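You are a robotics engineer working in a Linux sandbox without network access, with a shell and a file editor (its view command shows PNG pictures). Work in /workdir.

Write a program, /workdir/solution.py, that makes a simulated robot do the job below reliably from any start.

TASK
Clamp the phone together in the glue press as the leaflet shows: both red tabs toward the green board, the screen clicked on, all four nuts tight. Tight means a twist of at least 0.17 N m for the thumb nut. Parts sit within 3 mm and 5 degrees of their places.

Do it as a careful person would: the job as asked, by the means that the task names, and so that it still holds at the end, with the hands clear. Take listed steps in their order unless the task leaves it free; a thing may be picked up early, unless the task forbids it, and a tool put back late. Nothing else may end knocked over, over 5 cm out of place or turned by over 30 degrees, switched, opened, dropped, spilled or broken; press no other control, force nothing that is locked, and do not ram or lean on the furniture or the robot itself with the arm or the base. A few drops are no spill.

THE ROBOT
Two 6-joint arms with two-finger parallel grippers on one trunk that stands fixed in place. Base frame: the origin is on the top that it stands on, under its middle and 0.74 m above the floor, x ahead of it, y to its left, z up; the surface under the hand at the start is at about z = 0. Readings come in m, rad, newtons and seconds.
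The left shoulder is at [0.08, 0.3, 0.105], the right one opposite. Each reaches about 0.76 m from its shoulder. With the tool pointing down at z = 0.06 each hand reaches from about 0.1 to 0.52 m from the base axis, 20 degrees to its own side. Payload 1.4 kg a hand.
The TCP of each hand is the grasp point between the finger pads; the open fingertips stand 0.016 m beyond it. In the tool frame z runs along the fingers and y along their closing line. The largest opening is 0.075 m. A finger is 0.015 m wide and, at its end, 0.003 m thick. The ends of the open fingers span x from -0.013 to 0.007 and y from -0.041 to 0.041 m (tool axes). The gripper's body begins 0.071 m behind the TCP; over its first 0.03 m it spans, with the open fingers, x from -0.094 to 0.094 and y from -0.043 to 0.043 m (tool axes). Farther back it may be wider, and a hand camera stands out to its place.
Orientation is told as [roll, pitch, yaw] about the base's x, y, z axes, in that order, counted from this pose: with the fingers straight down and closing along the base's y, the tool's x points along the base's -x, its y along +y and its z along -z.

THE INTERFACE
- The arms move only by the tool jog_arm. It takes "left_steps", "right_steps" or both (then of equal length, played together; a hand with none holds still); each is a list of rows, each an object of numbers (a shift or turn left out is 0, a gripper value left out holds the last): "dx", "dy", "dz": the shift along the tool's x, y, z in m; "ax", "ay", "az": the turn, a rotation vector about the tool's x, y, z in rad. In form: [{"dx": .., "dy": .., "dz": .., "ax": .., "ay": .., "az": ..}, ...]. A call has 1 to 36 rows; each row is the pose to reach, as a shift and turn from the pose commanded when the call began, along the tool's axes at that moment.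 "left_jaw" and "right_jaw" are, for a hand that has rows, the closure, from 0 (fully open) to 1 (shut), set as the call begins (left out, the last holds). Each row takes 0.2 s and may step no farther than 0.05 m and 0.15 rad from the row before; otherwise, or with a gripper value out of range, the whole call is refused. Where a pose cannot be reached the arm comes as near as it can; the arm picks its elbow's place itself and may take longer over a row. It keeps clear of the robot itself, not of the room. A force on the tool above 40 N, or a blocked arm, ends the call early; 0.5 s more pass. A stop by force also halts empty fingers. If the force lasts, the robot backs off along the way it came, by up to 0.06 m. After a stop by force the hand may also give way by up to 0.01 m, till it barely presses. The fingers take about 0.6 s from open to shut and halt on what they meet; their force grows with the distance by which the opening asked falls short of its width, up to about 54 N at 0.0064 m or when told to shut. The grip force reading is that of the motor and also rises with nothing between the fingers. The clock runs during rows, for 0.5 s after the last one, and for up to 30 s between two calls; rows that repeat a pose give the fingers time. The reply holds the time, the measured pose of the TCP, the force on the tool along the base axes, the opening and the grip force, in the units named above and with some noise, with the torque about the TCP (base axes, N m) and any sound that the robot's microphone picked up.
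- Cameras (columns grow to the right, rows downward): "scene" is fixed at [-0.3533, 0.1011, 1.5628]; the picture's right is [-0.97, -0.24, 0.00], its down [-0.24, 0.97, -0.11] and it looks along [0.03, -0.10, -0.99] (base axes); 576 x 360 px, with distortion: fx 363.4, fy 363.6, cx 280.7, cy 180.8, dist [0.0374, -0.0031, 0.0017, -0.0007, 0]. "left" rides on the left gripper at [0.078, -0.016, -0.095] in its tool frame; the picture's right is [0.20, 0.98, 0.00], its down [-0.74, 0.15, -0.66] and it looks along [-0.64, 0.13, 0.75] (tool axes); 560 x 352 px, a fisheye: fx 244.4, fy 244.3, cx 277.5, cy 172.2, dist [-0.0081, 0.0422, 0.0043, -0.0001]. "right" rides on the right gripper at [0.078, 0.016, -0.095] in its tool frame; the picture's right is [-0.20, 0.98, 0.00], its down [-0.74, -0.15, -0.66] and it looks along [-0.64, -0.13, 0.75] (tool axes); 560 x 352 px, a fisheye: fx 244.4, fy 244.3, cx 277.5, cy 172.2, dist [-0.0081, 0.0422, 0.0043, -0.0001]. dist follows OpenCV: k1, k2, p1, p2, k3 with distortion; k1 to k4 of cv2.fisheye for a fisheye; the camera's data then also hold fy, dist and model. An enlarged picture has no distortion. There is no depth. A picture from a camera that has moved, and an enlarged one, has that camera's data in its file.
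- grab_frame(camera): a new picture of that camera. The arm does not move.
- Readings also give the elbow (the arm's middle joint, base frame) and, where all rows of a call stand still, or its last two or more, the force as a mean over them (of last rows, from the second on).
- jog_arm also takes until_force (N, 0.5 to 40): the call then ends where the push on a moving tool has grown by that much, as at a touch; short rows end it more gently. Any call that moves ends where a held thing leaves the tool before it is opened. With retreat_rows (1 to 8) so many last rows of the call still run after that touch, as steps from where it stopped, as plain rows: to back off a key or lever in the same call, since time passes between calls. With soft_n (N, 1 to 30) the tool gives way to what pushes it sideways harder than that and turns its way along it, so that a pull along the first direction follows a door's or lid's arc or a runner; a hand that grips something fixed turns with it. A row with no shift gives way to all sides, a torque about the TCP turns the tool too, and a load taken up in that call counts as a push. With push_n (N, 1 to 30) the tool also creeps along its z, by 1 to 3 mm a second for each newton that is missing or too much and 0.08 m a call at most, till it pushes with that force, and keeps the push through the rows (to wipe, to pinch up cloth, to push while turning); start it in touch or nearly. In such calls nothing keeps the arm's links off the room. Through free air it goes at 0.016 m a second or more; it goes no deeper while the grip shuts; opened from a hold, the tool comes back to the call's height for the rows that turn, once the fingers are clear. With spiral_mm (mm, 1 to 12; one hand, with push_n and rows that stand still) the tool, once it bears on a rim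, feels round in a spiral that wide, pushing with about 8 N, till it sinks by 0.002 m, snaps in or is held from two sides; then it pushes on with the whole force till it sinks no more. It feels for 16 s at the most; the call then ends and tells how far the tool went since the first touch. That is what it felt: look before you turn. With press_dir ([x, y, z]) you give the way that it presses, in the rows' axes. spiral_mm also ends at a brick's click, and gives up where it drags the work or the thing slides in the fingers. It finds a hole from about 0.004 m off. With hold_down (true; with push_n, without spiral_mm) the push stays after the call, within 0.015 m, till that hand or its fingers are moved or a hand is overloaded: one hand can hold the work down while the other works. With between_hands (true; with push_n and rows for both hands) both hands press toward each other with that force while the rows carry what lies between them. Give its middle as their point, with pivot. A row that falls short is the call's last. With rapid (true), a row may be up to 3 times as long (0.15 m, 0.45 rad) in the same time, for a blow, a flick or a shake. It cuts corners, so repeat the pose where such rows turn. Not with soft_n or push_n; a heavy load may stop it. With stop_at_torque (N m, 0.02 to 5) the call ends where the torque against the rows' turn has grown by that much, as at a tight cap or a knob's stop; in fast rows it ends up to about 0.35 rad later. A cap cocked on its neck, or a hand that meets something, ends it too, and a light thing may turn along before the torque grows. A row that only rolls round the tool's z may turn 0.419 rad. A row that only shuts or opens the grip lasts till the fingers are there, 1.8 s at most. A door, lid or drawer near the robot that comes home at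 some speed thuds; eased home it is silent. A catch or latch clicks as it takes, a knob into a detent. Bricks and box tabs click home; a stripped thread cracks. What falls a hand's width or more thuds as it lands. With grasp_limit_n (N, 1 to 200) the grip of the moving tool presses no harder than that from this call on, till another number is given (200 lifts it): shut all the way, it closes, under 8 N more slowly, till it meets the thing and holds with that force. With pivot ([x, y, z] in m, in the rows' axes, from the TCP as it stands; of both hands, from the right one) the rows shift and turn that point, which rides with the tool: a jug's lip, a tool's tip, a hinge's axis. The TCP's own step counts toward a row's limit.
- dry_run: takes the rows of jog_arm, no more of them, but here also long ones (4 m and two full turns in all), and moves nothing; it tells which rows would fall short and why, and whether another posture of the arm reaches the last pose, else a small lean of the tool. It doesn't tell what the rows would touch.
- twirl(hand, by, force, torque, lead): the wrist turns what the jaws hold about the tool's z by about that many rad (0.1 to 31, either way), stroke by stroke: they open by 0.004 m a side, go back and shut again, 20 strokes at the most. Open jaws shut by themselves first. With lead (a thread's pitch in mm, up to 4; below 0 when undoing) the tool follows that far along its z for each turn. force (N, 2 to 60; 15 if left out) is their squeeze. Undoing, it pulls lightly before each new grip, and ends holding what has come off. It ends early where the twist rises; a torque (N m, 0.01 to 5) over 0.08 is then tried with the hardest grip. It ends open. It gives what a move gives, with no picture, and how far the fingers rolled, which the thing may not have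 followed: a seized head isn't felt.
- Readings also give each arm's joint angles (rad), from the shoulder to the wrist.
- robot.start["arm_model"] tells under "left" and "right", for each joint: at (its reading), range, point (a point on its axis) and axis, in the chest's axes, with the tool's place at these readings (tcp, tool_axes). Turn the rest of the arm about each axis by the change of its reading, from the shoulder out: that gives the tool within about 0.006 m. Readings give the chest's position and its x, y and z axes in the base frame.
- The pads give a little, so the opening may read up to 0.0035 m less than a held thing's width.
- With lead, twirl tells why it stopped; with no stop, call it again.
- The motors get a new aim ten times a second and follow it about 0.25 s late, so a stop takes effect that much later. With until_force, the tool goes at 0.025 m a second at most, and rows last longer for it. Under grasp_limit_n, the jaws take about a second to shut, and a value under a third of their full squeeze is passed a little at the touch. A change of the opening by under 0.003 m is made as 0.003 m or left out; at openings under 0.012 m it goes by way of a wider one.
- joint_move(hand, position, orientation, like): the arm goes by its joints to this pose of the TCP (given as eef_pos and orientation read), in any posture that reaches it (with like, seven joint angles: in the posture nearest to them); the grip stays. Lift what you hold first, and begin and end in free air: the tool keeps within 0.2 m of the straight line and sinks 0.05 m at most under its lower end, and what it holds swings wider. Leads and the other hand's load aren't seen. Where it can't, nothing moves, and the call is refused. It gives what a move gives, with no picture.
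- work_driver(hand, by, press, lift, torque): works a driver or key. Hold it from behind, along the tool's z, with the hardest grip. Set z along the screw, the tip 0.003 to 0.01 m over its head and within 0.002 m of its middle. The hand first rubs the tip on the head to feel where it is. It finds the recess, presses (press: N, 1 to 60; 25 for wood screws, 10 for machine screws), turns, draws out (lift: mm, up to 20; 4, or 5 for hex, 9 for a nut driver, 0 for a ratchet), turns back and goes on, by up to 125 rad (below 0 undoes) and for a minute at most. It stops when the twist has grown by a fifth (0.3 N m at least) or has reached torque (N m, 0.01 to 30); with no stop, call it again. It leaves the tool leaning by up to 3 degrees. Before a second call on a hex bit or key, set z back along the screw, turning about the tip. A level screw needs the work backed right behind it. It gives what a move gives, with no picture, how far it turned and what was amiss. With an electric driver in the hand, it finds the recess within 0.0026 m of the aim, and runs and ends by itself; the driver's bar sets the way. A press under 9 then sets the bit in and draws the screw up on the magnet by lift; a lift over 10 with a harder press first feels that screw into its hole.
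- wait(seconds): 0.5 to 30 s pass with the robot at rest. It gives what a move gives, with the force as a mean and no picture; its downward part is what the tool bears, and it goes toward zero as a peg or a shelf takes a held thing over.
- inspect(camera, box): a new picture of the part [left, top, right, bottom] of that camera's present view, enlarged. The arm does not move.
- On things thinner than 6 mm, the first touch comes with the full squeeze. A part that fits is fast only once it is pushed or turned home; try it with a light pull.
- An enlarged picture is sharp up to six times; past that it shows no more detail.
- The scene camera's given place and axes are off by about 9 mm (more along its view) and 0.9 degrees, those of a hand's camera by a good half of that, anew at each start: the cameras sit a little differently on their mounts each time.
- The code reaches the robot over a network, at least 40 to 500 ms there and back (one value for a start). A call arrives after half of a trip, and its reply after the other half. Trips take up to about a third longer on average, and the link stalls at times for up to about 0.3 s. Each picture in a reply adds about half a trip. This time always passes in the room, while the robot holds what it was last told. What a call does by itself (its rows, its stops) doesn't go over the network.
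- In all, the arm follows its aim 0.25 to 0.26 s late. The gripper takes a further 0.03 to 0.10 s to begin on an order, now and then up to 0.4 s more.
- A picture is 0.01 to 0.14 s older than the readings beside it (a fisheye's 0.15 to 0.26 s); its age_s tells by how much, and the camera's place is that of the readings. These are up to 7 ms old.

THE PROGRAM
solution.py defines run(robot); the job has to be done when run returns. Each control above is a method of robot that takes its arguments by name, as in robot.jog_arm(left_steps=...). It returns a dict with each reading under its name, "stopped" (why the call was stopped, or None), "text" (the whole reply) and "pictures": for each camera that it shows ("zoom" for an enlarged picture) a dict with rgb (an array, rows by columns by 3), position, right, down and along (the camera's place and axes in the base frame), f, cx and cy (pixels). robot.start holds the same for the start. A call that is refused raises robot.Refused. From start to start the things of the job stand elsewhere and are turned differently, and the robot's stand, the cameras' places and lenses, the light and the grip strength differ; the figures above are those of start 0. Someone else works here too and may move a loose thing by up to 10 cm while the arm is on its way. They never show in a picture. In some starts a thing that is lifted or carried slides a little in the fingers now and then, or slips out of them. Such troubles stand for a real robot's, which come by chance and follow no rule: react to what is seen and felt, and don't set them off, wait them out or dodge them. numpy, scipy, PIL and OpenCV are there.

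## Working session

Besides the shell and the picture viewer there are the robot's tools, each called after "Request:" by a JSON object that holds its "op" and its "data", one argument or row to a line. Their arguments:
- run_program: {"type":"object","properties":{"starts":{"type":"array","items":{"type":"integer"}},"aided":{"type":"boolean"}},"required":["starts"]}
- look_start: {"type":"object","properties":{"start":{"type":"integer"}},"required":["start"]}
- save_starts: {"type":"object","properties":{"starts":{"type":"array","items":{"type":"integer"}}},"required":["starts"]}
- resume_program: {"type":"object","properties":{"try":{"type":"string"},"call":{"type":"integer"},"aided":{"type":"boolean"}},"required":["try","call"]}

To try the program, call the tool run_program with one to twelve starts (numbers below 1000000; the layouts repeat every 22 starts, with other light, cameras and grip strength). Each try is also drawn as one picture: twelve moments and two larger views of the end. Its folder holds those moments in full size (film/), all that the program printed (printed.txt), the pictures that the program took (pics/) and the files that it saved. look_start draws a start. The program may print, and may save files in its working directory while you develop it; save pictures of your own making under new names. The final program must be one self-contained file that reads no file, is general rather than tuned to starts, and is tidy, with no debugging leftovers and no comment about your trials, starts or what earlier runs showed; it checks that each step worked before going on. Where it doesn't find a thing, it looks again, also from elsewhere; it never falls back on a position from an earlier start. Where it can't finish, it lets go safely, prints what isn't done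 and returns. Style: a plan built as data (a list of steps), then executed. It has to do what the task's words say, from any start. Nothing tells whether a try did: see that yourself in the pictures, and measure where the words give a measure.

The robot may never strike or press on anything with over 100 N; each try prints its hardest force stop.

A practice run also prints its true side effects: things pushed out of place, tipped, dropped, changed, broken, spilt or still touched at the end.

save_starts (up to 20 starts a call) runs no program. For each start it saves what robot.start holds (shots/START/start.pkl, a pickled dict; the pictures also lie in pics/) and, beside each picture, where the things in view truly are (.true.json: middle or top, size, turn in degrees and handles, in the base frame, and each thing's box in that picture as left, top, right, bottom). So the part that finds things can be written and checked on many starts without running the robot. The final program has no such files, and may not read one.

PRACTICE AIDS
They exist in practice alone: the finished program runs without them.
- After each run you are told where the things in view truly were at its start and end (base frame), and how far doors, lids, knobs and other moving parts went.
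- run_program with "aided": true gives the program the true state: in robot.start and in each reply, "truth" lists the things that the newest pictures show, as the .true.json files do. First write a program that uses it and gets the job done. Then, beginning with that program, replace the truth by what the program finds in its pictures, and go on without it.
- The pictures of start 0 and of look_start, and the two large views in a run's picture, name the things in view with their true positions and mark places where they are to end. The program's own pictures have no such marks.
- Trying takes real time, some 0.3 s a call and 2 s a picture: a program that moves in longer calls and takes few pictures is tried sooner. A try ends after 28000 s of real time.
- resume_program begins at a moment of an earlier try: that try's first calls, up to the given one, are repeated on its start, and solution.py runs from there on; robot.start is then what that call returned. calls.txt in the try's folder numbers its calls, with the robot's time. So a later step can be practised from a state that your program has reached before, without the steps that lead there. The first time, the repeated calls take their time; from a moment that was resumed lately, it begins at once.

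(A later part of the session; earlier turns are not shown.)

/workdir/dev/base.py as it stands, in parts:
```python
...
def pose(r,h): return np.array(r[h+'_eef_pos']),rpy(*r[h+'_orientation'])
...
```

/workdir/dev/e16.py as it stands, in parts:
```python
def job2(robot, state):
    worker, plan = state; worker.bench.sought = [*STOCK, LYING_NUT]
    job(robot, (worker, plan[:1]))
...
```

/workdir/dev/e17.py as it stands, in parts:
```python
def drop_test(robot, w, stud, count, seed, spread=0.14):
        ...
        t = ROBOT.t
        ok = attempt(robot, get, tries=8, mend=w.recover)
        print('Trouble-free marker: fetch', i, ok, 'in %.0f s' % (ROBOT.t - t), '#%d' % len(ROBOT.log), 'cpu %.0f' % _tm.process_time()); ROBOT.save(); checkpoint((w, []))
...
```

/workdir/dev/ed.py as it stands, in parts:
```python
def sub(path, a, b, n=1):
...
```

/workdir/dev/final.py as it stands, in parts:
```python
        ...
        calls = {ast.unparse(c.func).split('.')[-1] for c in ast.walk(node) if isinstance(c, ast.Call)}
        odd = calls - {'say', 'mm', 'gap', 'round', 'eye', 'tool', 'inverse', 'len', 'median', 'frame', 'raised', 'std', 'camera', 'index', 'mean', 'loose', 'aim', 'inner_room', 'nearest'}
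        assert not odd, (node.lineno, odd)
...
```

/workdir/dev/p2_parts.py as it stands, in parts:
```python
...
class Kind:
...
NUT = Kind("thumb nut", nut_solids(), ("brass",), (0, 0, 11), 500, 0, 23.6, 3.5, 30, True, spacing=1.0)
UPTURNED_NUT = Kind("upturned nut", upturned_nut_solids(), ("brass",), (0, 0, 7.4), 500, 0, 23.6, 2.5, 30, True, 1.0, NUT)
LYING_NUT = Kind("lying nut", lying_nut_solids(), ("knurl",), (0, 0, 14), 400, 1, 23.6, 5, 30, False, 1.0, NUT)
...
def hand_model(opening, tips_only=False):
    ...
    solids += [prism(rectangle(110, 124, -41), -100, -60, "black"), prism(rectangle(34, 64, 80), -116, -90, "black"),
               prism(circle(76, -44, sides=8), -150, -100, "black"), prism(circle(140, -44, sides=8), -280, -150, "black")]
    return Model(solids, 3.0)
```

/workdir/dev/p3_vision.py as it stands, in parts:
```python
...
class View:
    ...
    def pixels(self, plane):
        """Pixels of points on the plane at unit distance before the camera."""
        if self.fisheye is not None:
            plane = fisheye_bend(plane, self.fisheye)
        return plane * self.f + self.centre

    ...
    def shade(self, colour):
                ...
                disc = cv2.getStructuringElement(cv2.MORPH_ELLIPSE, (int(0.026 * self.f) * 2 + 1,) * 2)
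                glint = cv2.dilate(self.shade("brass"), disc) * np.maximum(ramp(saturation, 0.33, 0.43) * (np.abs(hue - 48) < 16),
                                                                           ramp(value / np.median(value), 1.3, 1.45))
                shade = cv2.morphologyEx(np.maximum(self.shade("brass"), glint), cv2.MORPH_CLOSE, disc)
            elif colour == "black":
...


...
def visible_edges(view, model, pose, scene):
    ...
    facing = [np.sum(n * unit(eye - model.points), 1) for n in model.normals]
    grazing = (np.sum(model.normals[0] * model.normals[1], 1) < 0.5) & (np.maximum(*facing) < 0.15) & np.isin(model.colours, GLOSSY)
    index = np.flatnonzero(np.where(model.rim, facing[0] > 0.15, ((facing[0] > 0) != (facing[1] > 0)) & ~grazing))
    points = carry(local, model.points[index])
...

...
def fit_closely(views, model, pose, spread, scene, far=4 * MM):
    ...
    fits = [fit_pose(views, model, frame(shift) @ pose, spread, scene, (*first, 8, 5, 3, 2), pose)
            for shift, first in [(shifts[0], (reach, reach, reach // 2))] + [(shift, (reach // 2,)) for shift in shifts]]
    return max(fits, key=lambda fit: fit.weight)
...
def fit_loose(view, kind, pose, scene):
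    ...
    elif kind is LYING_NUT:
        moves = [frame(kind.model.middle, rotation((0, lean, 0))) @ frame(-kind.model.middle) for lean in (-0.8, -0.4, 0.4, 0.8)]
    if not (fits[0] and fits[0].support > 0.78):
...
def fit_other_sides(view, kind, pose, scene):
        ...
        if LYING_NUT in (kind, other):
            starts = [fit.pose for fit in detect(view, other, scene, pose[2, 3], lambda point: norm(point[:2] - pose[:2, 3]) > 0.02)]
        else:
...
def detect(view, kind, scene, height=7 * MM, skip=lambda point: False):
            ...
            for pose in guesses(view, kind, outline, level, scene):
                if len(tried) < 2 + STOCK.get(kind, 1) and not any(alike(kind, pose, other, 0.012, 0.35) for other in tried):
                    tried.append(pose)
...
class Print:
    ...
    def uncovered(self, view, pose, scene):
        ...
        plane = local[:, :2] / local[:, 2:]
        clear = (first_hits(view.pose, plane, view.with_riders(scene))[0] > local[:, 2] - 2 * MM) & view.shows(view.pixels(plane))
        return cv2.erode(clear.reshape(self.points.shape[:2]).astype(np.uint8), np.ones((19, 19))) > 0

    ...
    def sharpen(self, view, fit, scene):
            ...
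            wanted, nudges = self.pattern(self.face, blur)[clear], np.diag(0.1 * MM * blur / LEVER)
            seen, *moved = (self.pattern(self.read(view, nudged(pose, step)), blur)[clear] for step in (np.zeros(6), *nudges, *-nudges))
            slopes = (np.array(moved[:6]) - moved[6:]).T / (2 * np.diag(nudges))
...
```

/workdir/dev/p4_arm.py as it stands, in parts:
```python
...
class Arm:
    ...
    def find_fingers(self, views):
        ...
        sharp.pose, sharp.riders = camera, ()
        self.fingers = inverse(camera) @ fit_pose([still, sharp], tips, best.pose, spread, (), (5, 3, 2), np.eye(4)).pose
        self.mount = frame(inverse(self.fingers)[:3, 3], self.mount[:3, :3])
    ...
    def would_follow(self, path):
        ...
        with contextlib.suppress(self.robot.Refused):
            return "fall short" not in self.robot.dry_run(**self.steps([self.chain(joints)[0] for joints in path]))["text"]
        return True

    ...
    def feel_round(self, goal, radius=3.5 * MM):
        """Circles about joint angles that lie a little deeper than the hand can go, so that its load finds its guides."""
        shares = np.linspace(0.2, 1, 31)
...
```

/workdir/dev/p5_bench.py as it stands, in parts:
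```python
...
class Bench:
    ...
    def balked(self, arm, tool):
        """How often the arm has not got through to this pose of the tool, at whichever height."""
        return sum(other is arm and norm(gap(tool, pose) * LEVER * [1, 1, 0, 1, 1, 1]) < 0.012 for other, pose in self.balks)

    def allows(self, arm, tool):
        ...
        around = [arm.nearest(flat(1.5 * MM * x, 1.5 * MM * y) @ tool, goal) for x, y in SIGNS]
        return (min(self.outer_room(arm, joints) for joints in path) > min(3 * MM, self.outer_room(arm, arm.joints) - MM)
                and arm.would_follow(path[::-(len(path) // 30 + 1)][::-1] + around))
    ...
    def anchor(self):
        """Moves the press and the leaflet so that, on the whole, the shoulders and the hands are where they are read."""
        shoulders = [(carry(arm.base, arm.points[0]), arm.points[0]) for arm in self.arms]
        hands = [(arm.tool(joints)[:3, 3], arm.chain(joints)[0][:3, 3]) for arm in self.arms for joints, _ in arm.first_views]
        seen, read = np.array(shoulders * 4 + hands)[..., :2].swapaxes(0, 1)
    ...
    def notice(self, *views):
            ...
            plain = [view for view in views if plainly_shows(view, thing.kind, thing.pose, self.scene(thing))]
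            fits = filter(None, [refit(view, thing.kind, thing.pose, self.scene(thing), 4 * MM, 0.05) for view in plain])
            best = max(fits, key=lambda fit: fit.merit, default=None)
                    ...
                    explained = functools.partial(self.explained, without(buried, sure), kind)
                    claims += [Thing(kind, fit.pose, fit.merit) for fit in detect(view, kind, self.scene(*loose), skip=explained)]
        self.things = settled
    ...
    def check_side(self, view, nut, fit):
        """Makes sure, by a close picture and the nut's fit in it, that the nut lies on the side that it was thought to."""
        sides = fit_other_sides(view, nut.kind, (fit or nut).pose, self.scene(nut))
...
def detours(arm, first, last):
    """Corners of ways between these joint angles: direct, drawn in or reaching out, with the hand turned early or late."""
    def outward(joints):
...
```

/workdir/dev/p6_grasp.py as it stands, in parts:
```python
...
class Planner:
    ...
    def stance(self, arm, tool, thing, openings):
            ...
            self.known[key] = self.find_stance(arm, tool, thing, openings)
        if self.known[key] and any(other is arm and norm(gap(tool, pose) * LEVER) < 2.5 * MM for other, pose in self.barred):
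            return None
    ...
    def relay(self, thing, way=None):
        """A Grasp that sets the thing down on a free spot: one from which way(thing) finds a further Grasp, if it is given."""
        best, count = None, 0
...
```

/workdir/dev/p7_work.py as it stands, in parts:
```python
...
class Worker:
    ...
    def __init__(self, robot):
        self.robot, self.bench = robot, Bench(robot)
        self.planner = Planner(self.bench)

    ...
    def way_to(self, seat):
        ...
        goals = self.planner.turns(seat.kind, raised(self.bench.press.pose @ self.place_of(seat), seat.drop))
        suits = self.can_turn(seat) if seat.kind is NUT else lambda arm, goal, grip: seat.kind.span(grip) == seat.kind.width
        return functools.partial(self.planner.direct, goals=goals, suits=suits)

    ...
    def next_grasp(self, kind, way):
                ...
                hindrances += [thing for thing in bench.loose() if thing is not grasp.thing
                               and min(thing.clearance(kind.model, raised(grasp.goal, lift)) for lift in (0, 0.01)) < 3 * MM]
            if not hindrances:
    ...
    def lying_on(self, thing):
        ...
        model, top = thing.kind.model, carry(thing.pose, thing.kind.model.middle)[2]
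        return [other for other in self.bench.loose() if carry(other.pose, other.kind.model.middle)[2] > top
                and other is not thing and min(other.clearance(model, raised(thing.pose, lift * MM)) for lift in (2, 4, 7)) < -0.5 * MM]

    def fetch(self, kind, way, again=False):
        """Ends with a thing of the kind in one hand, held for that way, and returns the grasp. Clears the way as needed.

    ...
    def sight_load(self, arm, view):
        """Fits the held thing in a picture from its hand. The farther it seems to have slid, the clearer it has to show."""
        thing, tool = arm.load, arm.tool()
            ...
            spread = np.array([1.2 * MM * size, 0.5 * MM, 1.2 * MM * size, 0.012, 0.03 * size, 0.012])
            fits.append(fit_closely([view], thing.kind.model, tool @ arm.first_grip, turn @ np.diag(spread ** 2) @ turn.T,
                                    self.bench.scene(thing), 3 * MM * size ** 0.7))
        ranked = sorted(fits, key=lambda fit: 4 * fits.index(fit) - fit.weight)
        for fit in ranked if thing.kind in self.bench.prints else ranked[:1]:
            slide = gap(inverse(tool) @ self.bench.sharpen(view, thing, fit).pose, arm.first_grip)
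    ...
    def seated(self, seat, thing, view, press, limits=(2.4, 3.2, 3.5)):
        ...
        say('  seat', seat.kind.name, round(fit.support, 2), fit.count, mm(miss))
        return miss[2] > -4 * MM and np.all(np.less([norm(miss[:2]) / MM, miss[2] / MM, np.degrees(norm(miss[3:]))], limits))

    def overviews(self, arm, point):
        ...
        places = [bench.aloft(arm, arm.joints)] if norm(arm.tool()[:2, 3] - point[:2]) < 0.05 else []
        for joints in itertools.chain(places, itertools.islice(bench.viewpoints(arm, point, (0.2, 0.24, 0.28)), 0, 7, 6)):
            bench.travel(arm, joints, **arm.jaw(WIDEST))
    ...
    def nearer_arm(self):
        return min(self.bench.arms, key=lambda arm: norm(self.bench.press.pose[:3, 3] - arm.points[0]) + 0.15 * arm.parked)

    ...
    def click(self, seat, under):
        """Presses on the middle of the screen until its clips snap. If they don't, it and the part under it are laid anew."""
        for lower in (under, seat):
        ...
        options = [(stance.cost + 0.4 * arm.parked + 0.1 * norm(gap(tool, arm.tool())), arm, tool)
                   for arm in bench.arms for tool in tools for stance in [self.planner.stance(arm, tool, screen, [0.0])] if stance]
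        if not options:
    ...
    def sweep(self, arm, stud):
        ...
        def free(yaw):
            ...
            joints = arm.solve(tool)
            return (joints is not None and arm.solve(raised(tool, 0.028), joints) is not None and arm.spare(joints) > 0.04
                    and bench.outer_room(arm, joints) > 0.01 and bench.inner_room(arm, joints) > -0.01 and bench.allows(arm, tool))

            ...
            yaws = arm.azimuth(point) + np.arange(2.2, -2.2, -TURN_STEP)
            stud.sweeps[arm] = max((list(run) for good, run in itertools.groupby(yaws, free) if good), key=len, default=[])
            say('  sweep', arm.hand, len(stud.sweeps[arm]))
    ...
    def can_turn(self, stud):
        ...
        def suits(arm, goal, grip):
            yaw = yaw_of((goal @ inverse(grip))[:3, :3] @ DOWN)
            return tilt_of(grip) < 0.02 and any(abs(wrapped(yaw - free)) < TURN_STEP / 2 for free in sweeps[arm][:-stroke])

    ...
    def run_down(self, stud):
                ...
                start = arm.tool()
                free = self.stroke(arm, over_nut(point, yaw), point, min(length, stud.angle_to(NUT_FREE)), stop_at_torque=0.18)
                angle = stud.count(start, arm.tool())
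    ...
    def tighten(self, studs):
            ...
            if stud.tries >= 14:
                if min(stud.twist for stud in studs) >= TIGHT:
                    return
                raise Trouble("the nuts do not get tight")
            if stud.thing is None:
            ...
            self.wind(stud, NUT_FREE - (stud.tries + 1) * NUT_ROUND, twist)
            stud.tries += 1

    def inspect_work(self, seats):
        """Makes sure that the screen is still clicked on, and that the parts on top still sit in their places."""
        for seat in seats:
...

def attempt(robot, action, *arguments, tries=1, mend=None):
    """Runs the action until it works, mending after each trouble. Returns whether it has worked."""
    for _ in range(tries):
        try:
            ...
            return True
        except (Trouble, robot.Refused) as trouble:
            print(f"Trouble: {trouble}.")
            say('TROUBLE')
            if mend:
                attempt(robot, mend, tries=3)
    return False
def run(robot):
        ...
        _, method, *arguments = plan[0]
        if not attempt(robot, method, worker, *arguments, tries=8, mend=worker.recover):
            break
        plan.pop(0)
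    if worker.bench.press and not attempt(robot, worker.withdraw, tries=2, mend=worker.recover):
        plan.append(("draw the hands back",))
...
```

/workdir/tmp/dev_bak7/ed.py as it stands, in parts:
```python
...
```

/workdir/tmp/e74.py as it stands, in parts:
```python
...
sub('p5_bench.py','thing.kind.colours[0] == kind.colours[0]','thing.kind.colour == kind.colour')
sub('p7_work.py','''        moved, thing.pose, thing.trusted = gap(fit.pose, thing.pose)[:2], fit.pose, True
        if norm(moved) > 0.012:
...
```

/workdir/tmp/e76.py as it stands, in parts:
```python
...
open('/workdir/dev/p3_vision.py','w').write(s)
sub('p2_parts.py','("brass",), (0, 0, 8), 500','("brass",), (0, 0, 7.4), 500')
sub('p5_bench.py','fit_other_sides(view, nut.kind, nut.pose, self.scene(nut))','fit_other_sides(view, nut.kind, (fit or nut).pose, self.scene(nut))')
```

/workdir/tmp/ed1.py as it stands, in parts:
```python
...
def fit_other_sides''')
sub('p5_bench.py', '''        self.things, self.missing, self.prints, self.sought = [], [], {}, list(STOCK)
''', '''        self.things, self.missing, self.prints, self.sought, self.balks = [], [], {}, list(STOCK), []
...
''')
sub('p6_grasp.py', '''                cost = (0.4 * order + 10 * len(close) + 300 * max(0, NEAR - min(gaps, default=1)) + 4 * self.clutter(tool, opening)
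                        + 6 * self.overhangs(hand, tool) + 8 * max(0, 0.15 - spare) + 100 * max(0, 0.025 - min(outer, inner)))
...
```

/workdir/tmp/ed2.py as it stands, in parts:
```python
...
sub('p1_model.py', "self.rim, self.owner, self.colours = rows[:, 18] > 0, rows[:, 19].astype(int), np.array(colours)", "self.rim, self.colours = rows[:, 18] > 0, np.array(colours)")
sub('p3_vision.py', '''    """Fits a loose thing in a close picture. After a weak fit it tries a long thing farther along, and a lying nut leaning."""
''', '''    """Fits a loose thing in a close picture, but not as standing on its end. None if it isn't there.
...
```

```bash
cd /workdir; cp solution.py tmp/sol_before_wrap.py; cat > tmp/ed3.py <<'EOF'
from ed import sub
P2,P3,P4,P5,P6,P7='p2_parts.py','p3_vision.py','p4_arm.py','p5_bench.py','p6_grasp.py','p7_work.py'
def wrap(f, head, tail, indent):
    sub(f, head+' '+tail, head+'\n'+' '*indent+tail)
wrap(P2,'("brass",), (0, 0, 7.4), 500, 0,','23.6, 2.5, 30, True, 1.0, NUT)',20)
wrap(P2,'prism(circle(76, -44, sides=8), -150, -100, "black"),','prism(circle(140',15)
sub(P3,'''                glint = cv2.dilate(self.shade("brass"), disc) * np.maximum(ramp(saturation, 0.33, 0.43) * (np.abs(hue - 48) < 16),
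                                                                           ramp(value / np.median(value), 1.3, 1.45))
''','''                glint = cv2.dilate(self.shade("brass"), disc) * np.maximum(
                    ramp(saturation, 0.33, 0.43) * (np.abs(hue - 48) < 16), ramp(value / np.median(value), 1.3, 1.45))
''')
sub(P3,'''    grazing = (np.sum(model.normals[0] * model.normals[1], 1) < 0.5) & (np.maximum(*facing) < 0.15) & np.isin(model.colours, GLOSSY)
''','''    grazing = ((np.sum(model.normals[0] * model.normals[1], 1) < 0.5) & (np.maximum(*facing) < 0.15)
               & np.isin(model.colours, GLOSSY))
''')
wrap(P3,'[(shifts[0], (reach, reach, reach // 2))]','+ [(shift, (reach // 2,))',12)
wrap(P3,'@ frame(-kind.model.middle)','for lean in (-0.8',17)
wrap(P3,'detect(view, other, scene, pose[2, 3],','lambda point: norm(point[:2]',48)
wrap(P3,'and not any(alike(kind, pose, other, 0.012, 0.35)','for other in tried):',67)
sub(P3,'''        clear = (first_hits(view.pose, plane, view.with_riders(scene))[0] > local[:, 2] - 2 * MM) & view.shows(view.pixels(plane))
''','''        clear = ((first_hits(view.pose, plane, view.with_riders(scene))[0] > local[:, 2] - 2 * MM)
                 & view.shows(view.pixels(plane)))
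''')
wrap(P3,'nudged(pose, step)), blur)[clear]','for step in (np.zeros(6)',28)
wrap(P4,'fit_pose([still, sharp], tips, best.pose, spread, (),','(5, 3, 2), np.eye(4)).pose',50)
sub(P4,'''self.robot.dry_run(**self.steps([self.chain(joints)[0] for joints in path]))["text"]''','''self.robot.dry_run(
                **self.steps([self.chain(joints)[0] for joints in path]))["text"]''')
sub(P4,'Circles about joint angles that lie a little deeper than the hand can go, so that its load finds its guides.','Circles about joint angles a little deeper than the hand can go, so that its load finds its guides.')
wrap(P5,'[1, 1, 0, 1, 1, 1]) < 0.012','for other, pose in self.balks',19)
wrap(P5,'return (min(self.outer_room(arm, joints) for joints in path)','> min(3 * MM',16)
sub(P5,'Moves the press and the leaflet so that, on the whole, the shoulders and the hands are where they are read.','Moves the press and the leaflet so that, on the whole, shoulders and hands are where they are read.')
wrap(P5,'arm.chain(joints)[0][:3, 3])','for arm in self.arms for joints',17)
wrap(P5,'self.scene(thing), 4 * MM, 0.05)','for view in plain',33)
wrap(P5,'[Thing(kind, fit.pose, fit.merit)','for fit in detect',31)
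sub(P5,"Makes sure, by a close picture and the nut's fit in it, that the nut lies on the side that it was thought to.","Makes sure, by a close picture and the nut's fit in it, that the nut lies on the side supposed.")
sub(P5,'Corners of ways between these joint angles: direct, drawn in or reaching out, with the hand turned early or late.','Corners of ways between these joint angles: direct, drawn in or reaching out, the hand turned early or late.')
wrap(P6,'norm(gap(tool, pose) * LEVER) < 2.5 * MM','for other, pose in self.barred',35)
sub(P6,'A Grasp that sets the thing down on a free spot: one from which way(thing) finds a further Grasp, if it is given.','A Grasp that sets the thing on a free spot; with way, on one from which way(thing) finds a further Grasp.')
sub(P7,'''        suits = self.can_turn(seat) if seat.kind is NUT else lambda arm, goal, grip: seat.kind.span(grip) == seat.kind.width
''','''        suits = (self.can_turn(seat) if seat.kind is NUT
                 else lambda arm, goal, grip: seat.kind.span(grip) == seat.kind.width)
''')
wrap(P7,'raised(grasp.goal, lift))','for lift in (0, 0.01))',39)
sub(P7,'''        return [other for other in self.bench.loose() if carry(other.pose, other.kind.model.middle)[2] > top
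                and other is not thing and min(''','''        return [other for other in self.bench.loose()
                if carry(other.pose, other.kind.model.middle)[2] > top and other is not thing
                and min(''')
sub(P7,'Ends with a thing of the kind in one hand, held for that way, and returns the grasp. Clears the way as needed.','Ends with a thing of the kind in one hand, held for that way, and returns the grasp. Clears what hinders.')
sub(P7,'Fits the held thing in a picture from its hand. The farther it seems to have slid, the clearer it has to show.','Fits the held thing in a picture from its hand. The farther it seems to have slid, the clearer it must be.')
sub(P7,'''tool @ arm.first_grip, turn @ np.diag(spread ** 2) @ turn.T,
                                    self.bench''','''tool @ arm.first_grip,
                                    turn @ np.diag(spread ** 2) @ turn.T, self.bench''')
sub(P7,'''and np.all(np.less([norm(miss[:2])''','''and np.all(
            np.less([norm(miss[:2])''')
wrap(P7,'for joints in itertools.chain(places,','itertools.islice(bench.viewpoints',38)
wrap(P7,'return min(self.bench.arms,','key=lambda arm: norm(self.bench.press',19)
sub(P7,"Presses on the middle of the screen until its clips snap. If they don't, it and the part under it are laid anew.","Presses on the screen's middle until its clips snap. If they don't, it and the part below are laid anew.")
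wrap(P7,'for arm in bench.arms for tool in tools','for stance in',19)
sub(P7,'''is not None and arm.spare(joints) > 0.04
                    and bench.outer_room(arm, joints) > 0.01 and bench.inner''','''is not None
                    and arm.spare(joints) > 0.04 and bench.outer_room(arm, joints) > 0.01
                    and bench.inner''')
wrap(P7,'itertools.groupby(yaws, free) if good),','key=len, default=[])',35)
wrap(P7,'< TURN_STEP / 2','for free in sweeps[arm]',48)
wrap(P7,'min(length, stud.angle_to(NUT_FREE)),','stop_at_torque=0.18)',35)
EOF
PYTHONPATH=dev python tmp/ed3.py; python dev/final.py; awk 'length>120 {print NR": "$0}' solution.py
python - <<'EOF'
import ast
def strip(p):
    t=ast.parse(open(p).read())
    for n in ast.walk(t):
        if isinstance(n,(ast.FunctionDef,ast.ClassDef,ast.Module)) and ast.get_docstring(n): n.body=n.body[1:]
    return ast.dump(t)
print('same AST', strip('/workdir/solution.py')==strip('/workdir/tmp/sol_before_wrap.py'))
EOF
grep -n "open(\|pickle\|truth\|import " solution.py; grep -n "#" solution.py | head -60
```

```text
2443 lines; over 120: 1 max 121
2016:                                     turn @ np.diag(spread ** 2) @ turn.T, self.bench.scene(thing), 3 * MM * size ** 0.7))
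same AST True
7:import contextlib
8:import functools
9:import itertools
10:import random
11:import re
13:import cv2
14:import numpy as np
15:from scipy.spatial import ConvexHull, cKDTree
16:from scipy.spatial.transform import Rotation
1841:    def reopen(self):
2172:            under.reopen()
2173:            seat.reopen()
2289:            stud.reopen()
2369:                    seat.reopen()
21:# Weighs a step's turn like the shift that it causes a little way off.
29:# ---------------------------------------------------------------- poses
118:# ---------------------------------------------------------------- solid models
247:# ---------------------------------------------------------------- the things of the job
392:# ---------------------------------------------------------------- pictures
831:# ---------------------------------------------------------------- one arm
836:# Joint offsets, joint gains, the arm's base and the camera's mount.
871:    # Kinematics
964:    # Readings and pictures
1030:    # Moves
1142:# ---------------------------------------------------------------- the bench: what lies where
1149:# Balls around the gripper's body, its camera and its fingers, that the robot keeps off itself.
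1207:    # Getting about
1320:    # Getting to know the press and the arms
1432:    # Finding the parts
1605:# ---------------------------------------------------------------- choosing a grasp
1815:# ---------------------------------------------------------------- taking and putting
1819:# Heights of a nut's foot: where its thread begins, and just free of its bar.
1821:# How far the nuts go down in one round of tightening, and how far off their heights may look in a picture.
1823:# The twist that the nuts are given, in N m. Each loses some of it as the others are turned.
2149:    # The screen's clips
2179:    # The nuts
2392:# ---------------------------------------------------------------- the plan
```

```bash
cd /workdir; cat > tmp/ed4.py <<'EOF'
from ed import sub
P7='p7_work.py'
sub(P7,'''            fits.append(fit_closely([view], thing.kind.model, tool @ arm.first_grip,
                                    turn @ np.diag(spread ** 2) @ turn.T, self.bench.scene(thing), 3 * MM * size ** 0.7))
''','''            fits.append(fit_closely([view], thing.kind.model, tool @ arm.first_grip,
                                    turn @ np.diag(spread ** 2) @ turn.T, self.bench.scene(thing),
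                                    3 * MM * size ** 0.7))
''')
sub(P7,'''def attempt(robot, action, *arguments, tries=1, mend=None):
    """Runs the action until it works, mending after each trouble. Returns whether it has worked."""
''','''def attempt(action, *arguments, tries=1, mend=None):
    """Runs the action until it works, and returns whether it has.

    Whatever goes wrong, be it a Trouble, a refused call or a failed fit, is followed by mend.
    """
''')
sub(P7,'''        except (Trouble, robot.Refused) as trouble:''','''        except Exception as trouble:''')
sub(P7,'''            say('TROUBLE')''','''            say('TROUBLE', '' if isinstance(trouble, Trouble) else _tb.format_exc())''')
sub(P7,'attempt(robot, mend, tries=3)','attempt(mend, tries=3)')
sub(P7,'attempt(robot, method,','attempt(method,')
sub(P7,'attempt(robot, worker.withdraw','attempt(worker.withdraw')
sub(P7,'''        self.robot, self.bench = robot, Bench(robot)
''','''        self.bench = Bench(robot)
''')
EOF
grep -n "self\.robot" dev/p7_work.py; PYTHONPATH=dev python tmp/ed4.py; sed -i 's/attempt(robot, /attempt(/g' dev/full.py dev/e16.py dev/e17.py
sed -i "s/'inner_room', 'nearest'}/'inner_room', 'nearest', 'isinstance', 'format_exc'}/" dev/final.py; python dev/final.py; python tmp/undef.py solution.py; tail -50 solution.py; cp solution.py tmp/final_v1.py; cp -r dev tmp/dev_bak8
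```

```text
58:        self.robot, self.bench = robot, Bench(robot)
2447 lines; over 120: 0 max 120
undefined set()
unused set()
unknown attrs set()
unread attrs set()
    stops = [Seat(STOP, side * PIN_X, 0, 12, side * 90, 10.1) for side in (1, -1)]
    body = Seat(BODY, 0, 0, 20, 0, 18, 0.3)
    battery = Seat(BATTERY, -10.5, 0, 21.5, 0, 4, on=body, shallow=True, strict=(2.4, 1.3, 2.4))
    screen = Seat(SCREEN, 0, 0, 28, 0, 10, 0.3, on=body)
    pad = Seat(PAD, 0, 0, 28.5, 0, 9.5, 0.5, strict=(2.0, 3.2, 3.5))
    plate = Seat(PLATE, 0, 0, 36.5, 0, 1.5, 0.5, strict=(1.6, 3.2, 3))
    bars = [Seat(BAR, side * STUD_X, 0, 42.5, 90, 16.5, 3.5) for side in (1, -1)]
    studs = [Stud(x * STUD_X, y * STUD_Y) for x, y in ((1, 1), (-1, -1), (1, -1), (-1, 1))]
    return [
        ("find the press and the parts", Worker.get_ready),
        *((f"put end stop {n} on its pins", Worker.fit_part, seat) for n, seat in enumerate(stops, 1)),
        ("lay the phone body between the stops", Worker.fit_part, body),
        ("lay the battery in, its tab toward the board", Worker.fit_part, battery),
        ("lay the screen on, its tab toward the board", Worker.fit_part, screen),
        ("click the screen on", Worker.click, screen, battery),
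        ("lay the pad on the screen", Worker.fit_part, pad),
        ("lay the pressure plate on the pad", Worker.fit_part, plate),
        *((f"put clamp bar {n} over its studs", Worker.fit_part, seat) for n, seat in enumerate(bars, 1)),
        *((f"screw nut {n} on", Worker.run_down, stud) for n, stud in enumerate(studs, 1)),
        ("tighten the nuts, crosswise", Worker.tighten, studs),
        ("look the work over", Worker.inspect_work, [*stops, plate]),
    ]


def attempt(action, *arguments, tries=1, mend=None):
    """Runs the action until it works, and returns whether it has.

    Whatever goes wrong, be it a Trouble, a refused call or a failed fit, is followed by mend.
    """
    for _ in range(tries):
        try:
            action(*arguments)
            return True
        except Exception as trouble:
            print(f"Trouble: {trouble}.")
            if mend:
                attempt(mend, tries=3)
    return False


def run(robot):
    worker, plan = Worker(robot), make_plan()
    while plan:
        _, method, *arguments = plan[0]
        if not attempt(method, worker, *arguments, tries=8, mend=worker.recover):
            break
        plan.pop(0)
    if worker.bench.press and not attempt(worker.withdraw, tries=2, mend=worker.recover):
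        plan.append(("draw the hands back",))
    print("Not done: " + "; ".join(step[0] for step in plan) + "." if plan else "The phone is clamped in the press.")
```

```bash
cd /workdir; cat > tmp/ed5.py <<'EOF'
from ed import sub
P7='p7_work.py'
sub(P7,'''                if min(stud.twist for stud in studs) >= TIGHT:
                    return
''','''                if min(stud.twist for stud in studs) >= TIGHT:
                    break
''')
sub(P7,'''            stud.tries += 1

    def inspect_work''','''            stud.tries += 1
        print("The nuts took " + ", ".join(f"{stud.twist:.2f}" for stud in studs) + " N m.")

    def inspect_work''')
EOF
PYTHONPATH=dev python tmp/ed5.py; python dev/final.py; python tmp/undef.py solution.py; cp solution.py tmp/final_v1.py; rm -r tmp/dev_bak8; cp -r dev tmp/dev_bak8; md5sum solution.py; df -h /workdir | tail -1; du -sh runs
```

```text
2448 lines; over 120: 0 max 120
undefined set()
unused set()
unknown attrs set()
unread attrs set()
8c4183f235c3c3a26880b9b204f35636  solution.py
/dev/vda        252G  9.5G   72G  12% /
7.8G	runs
```

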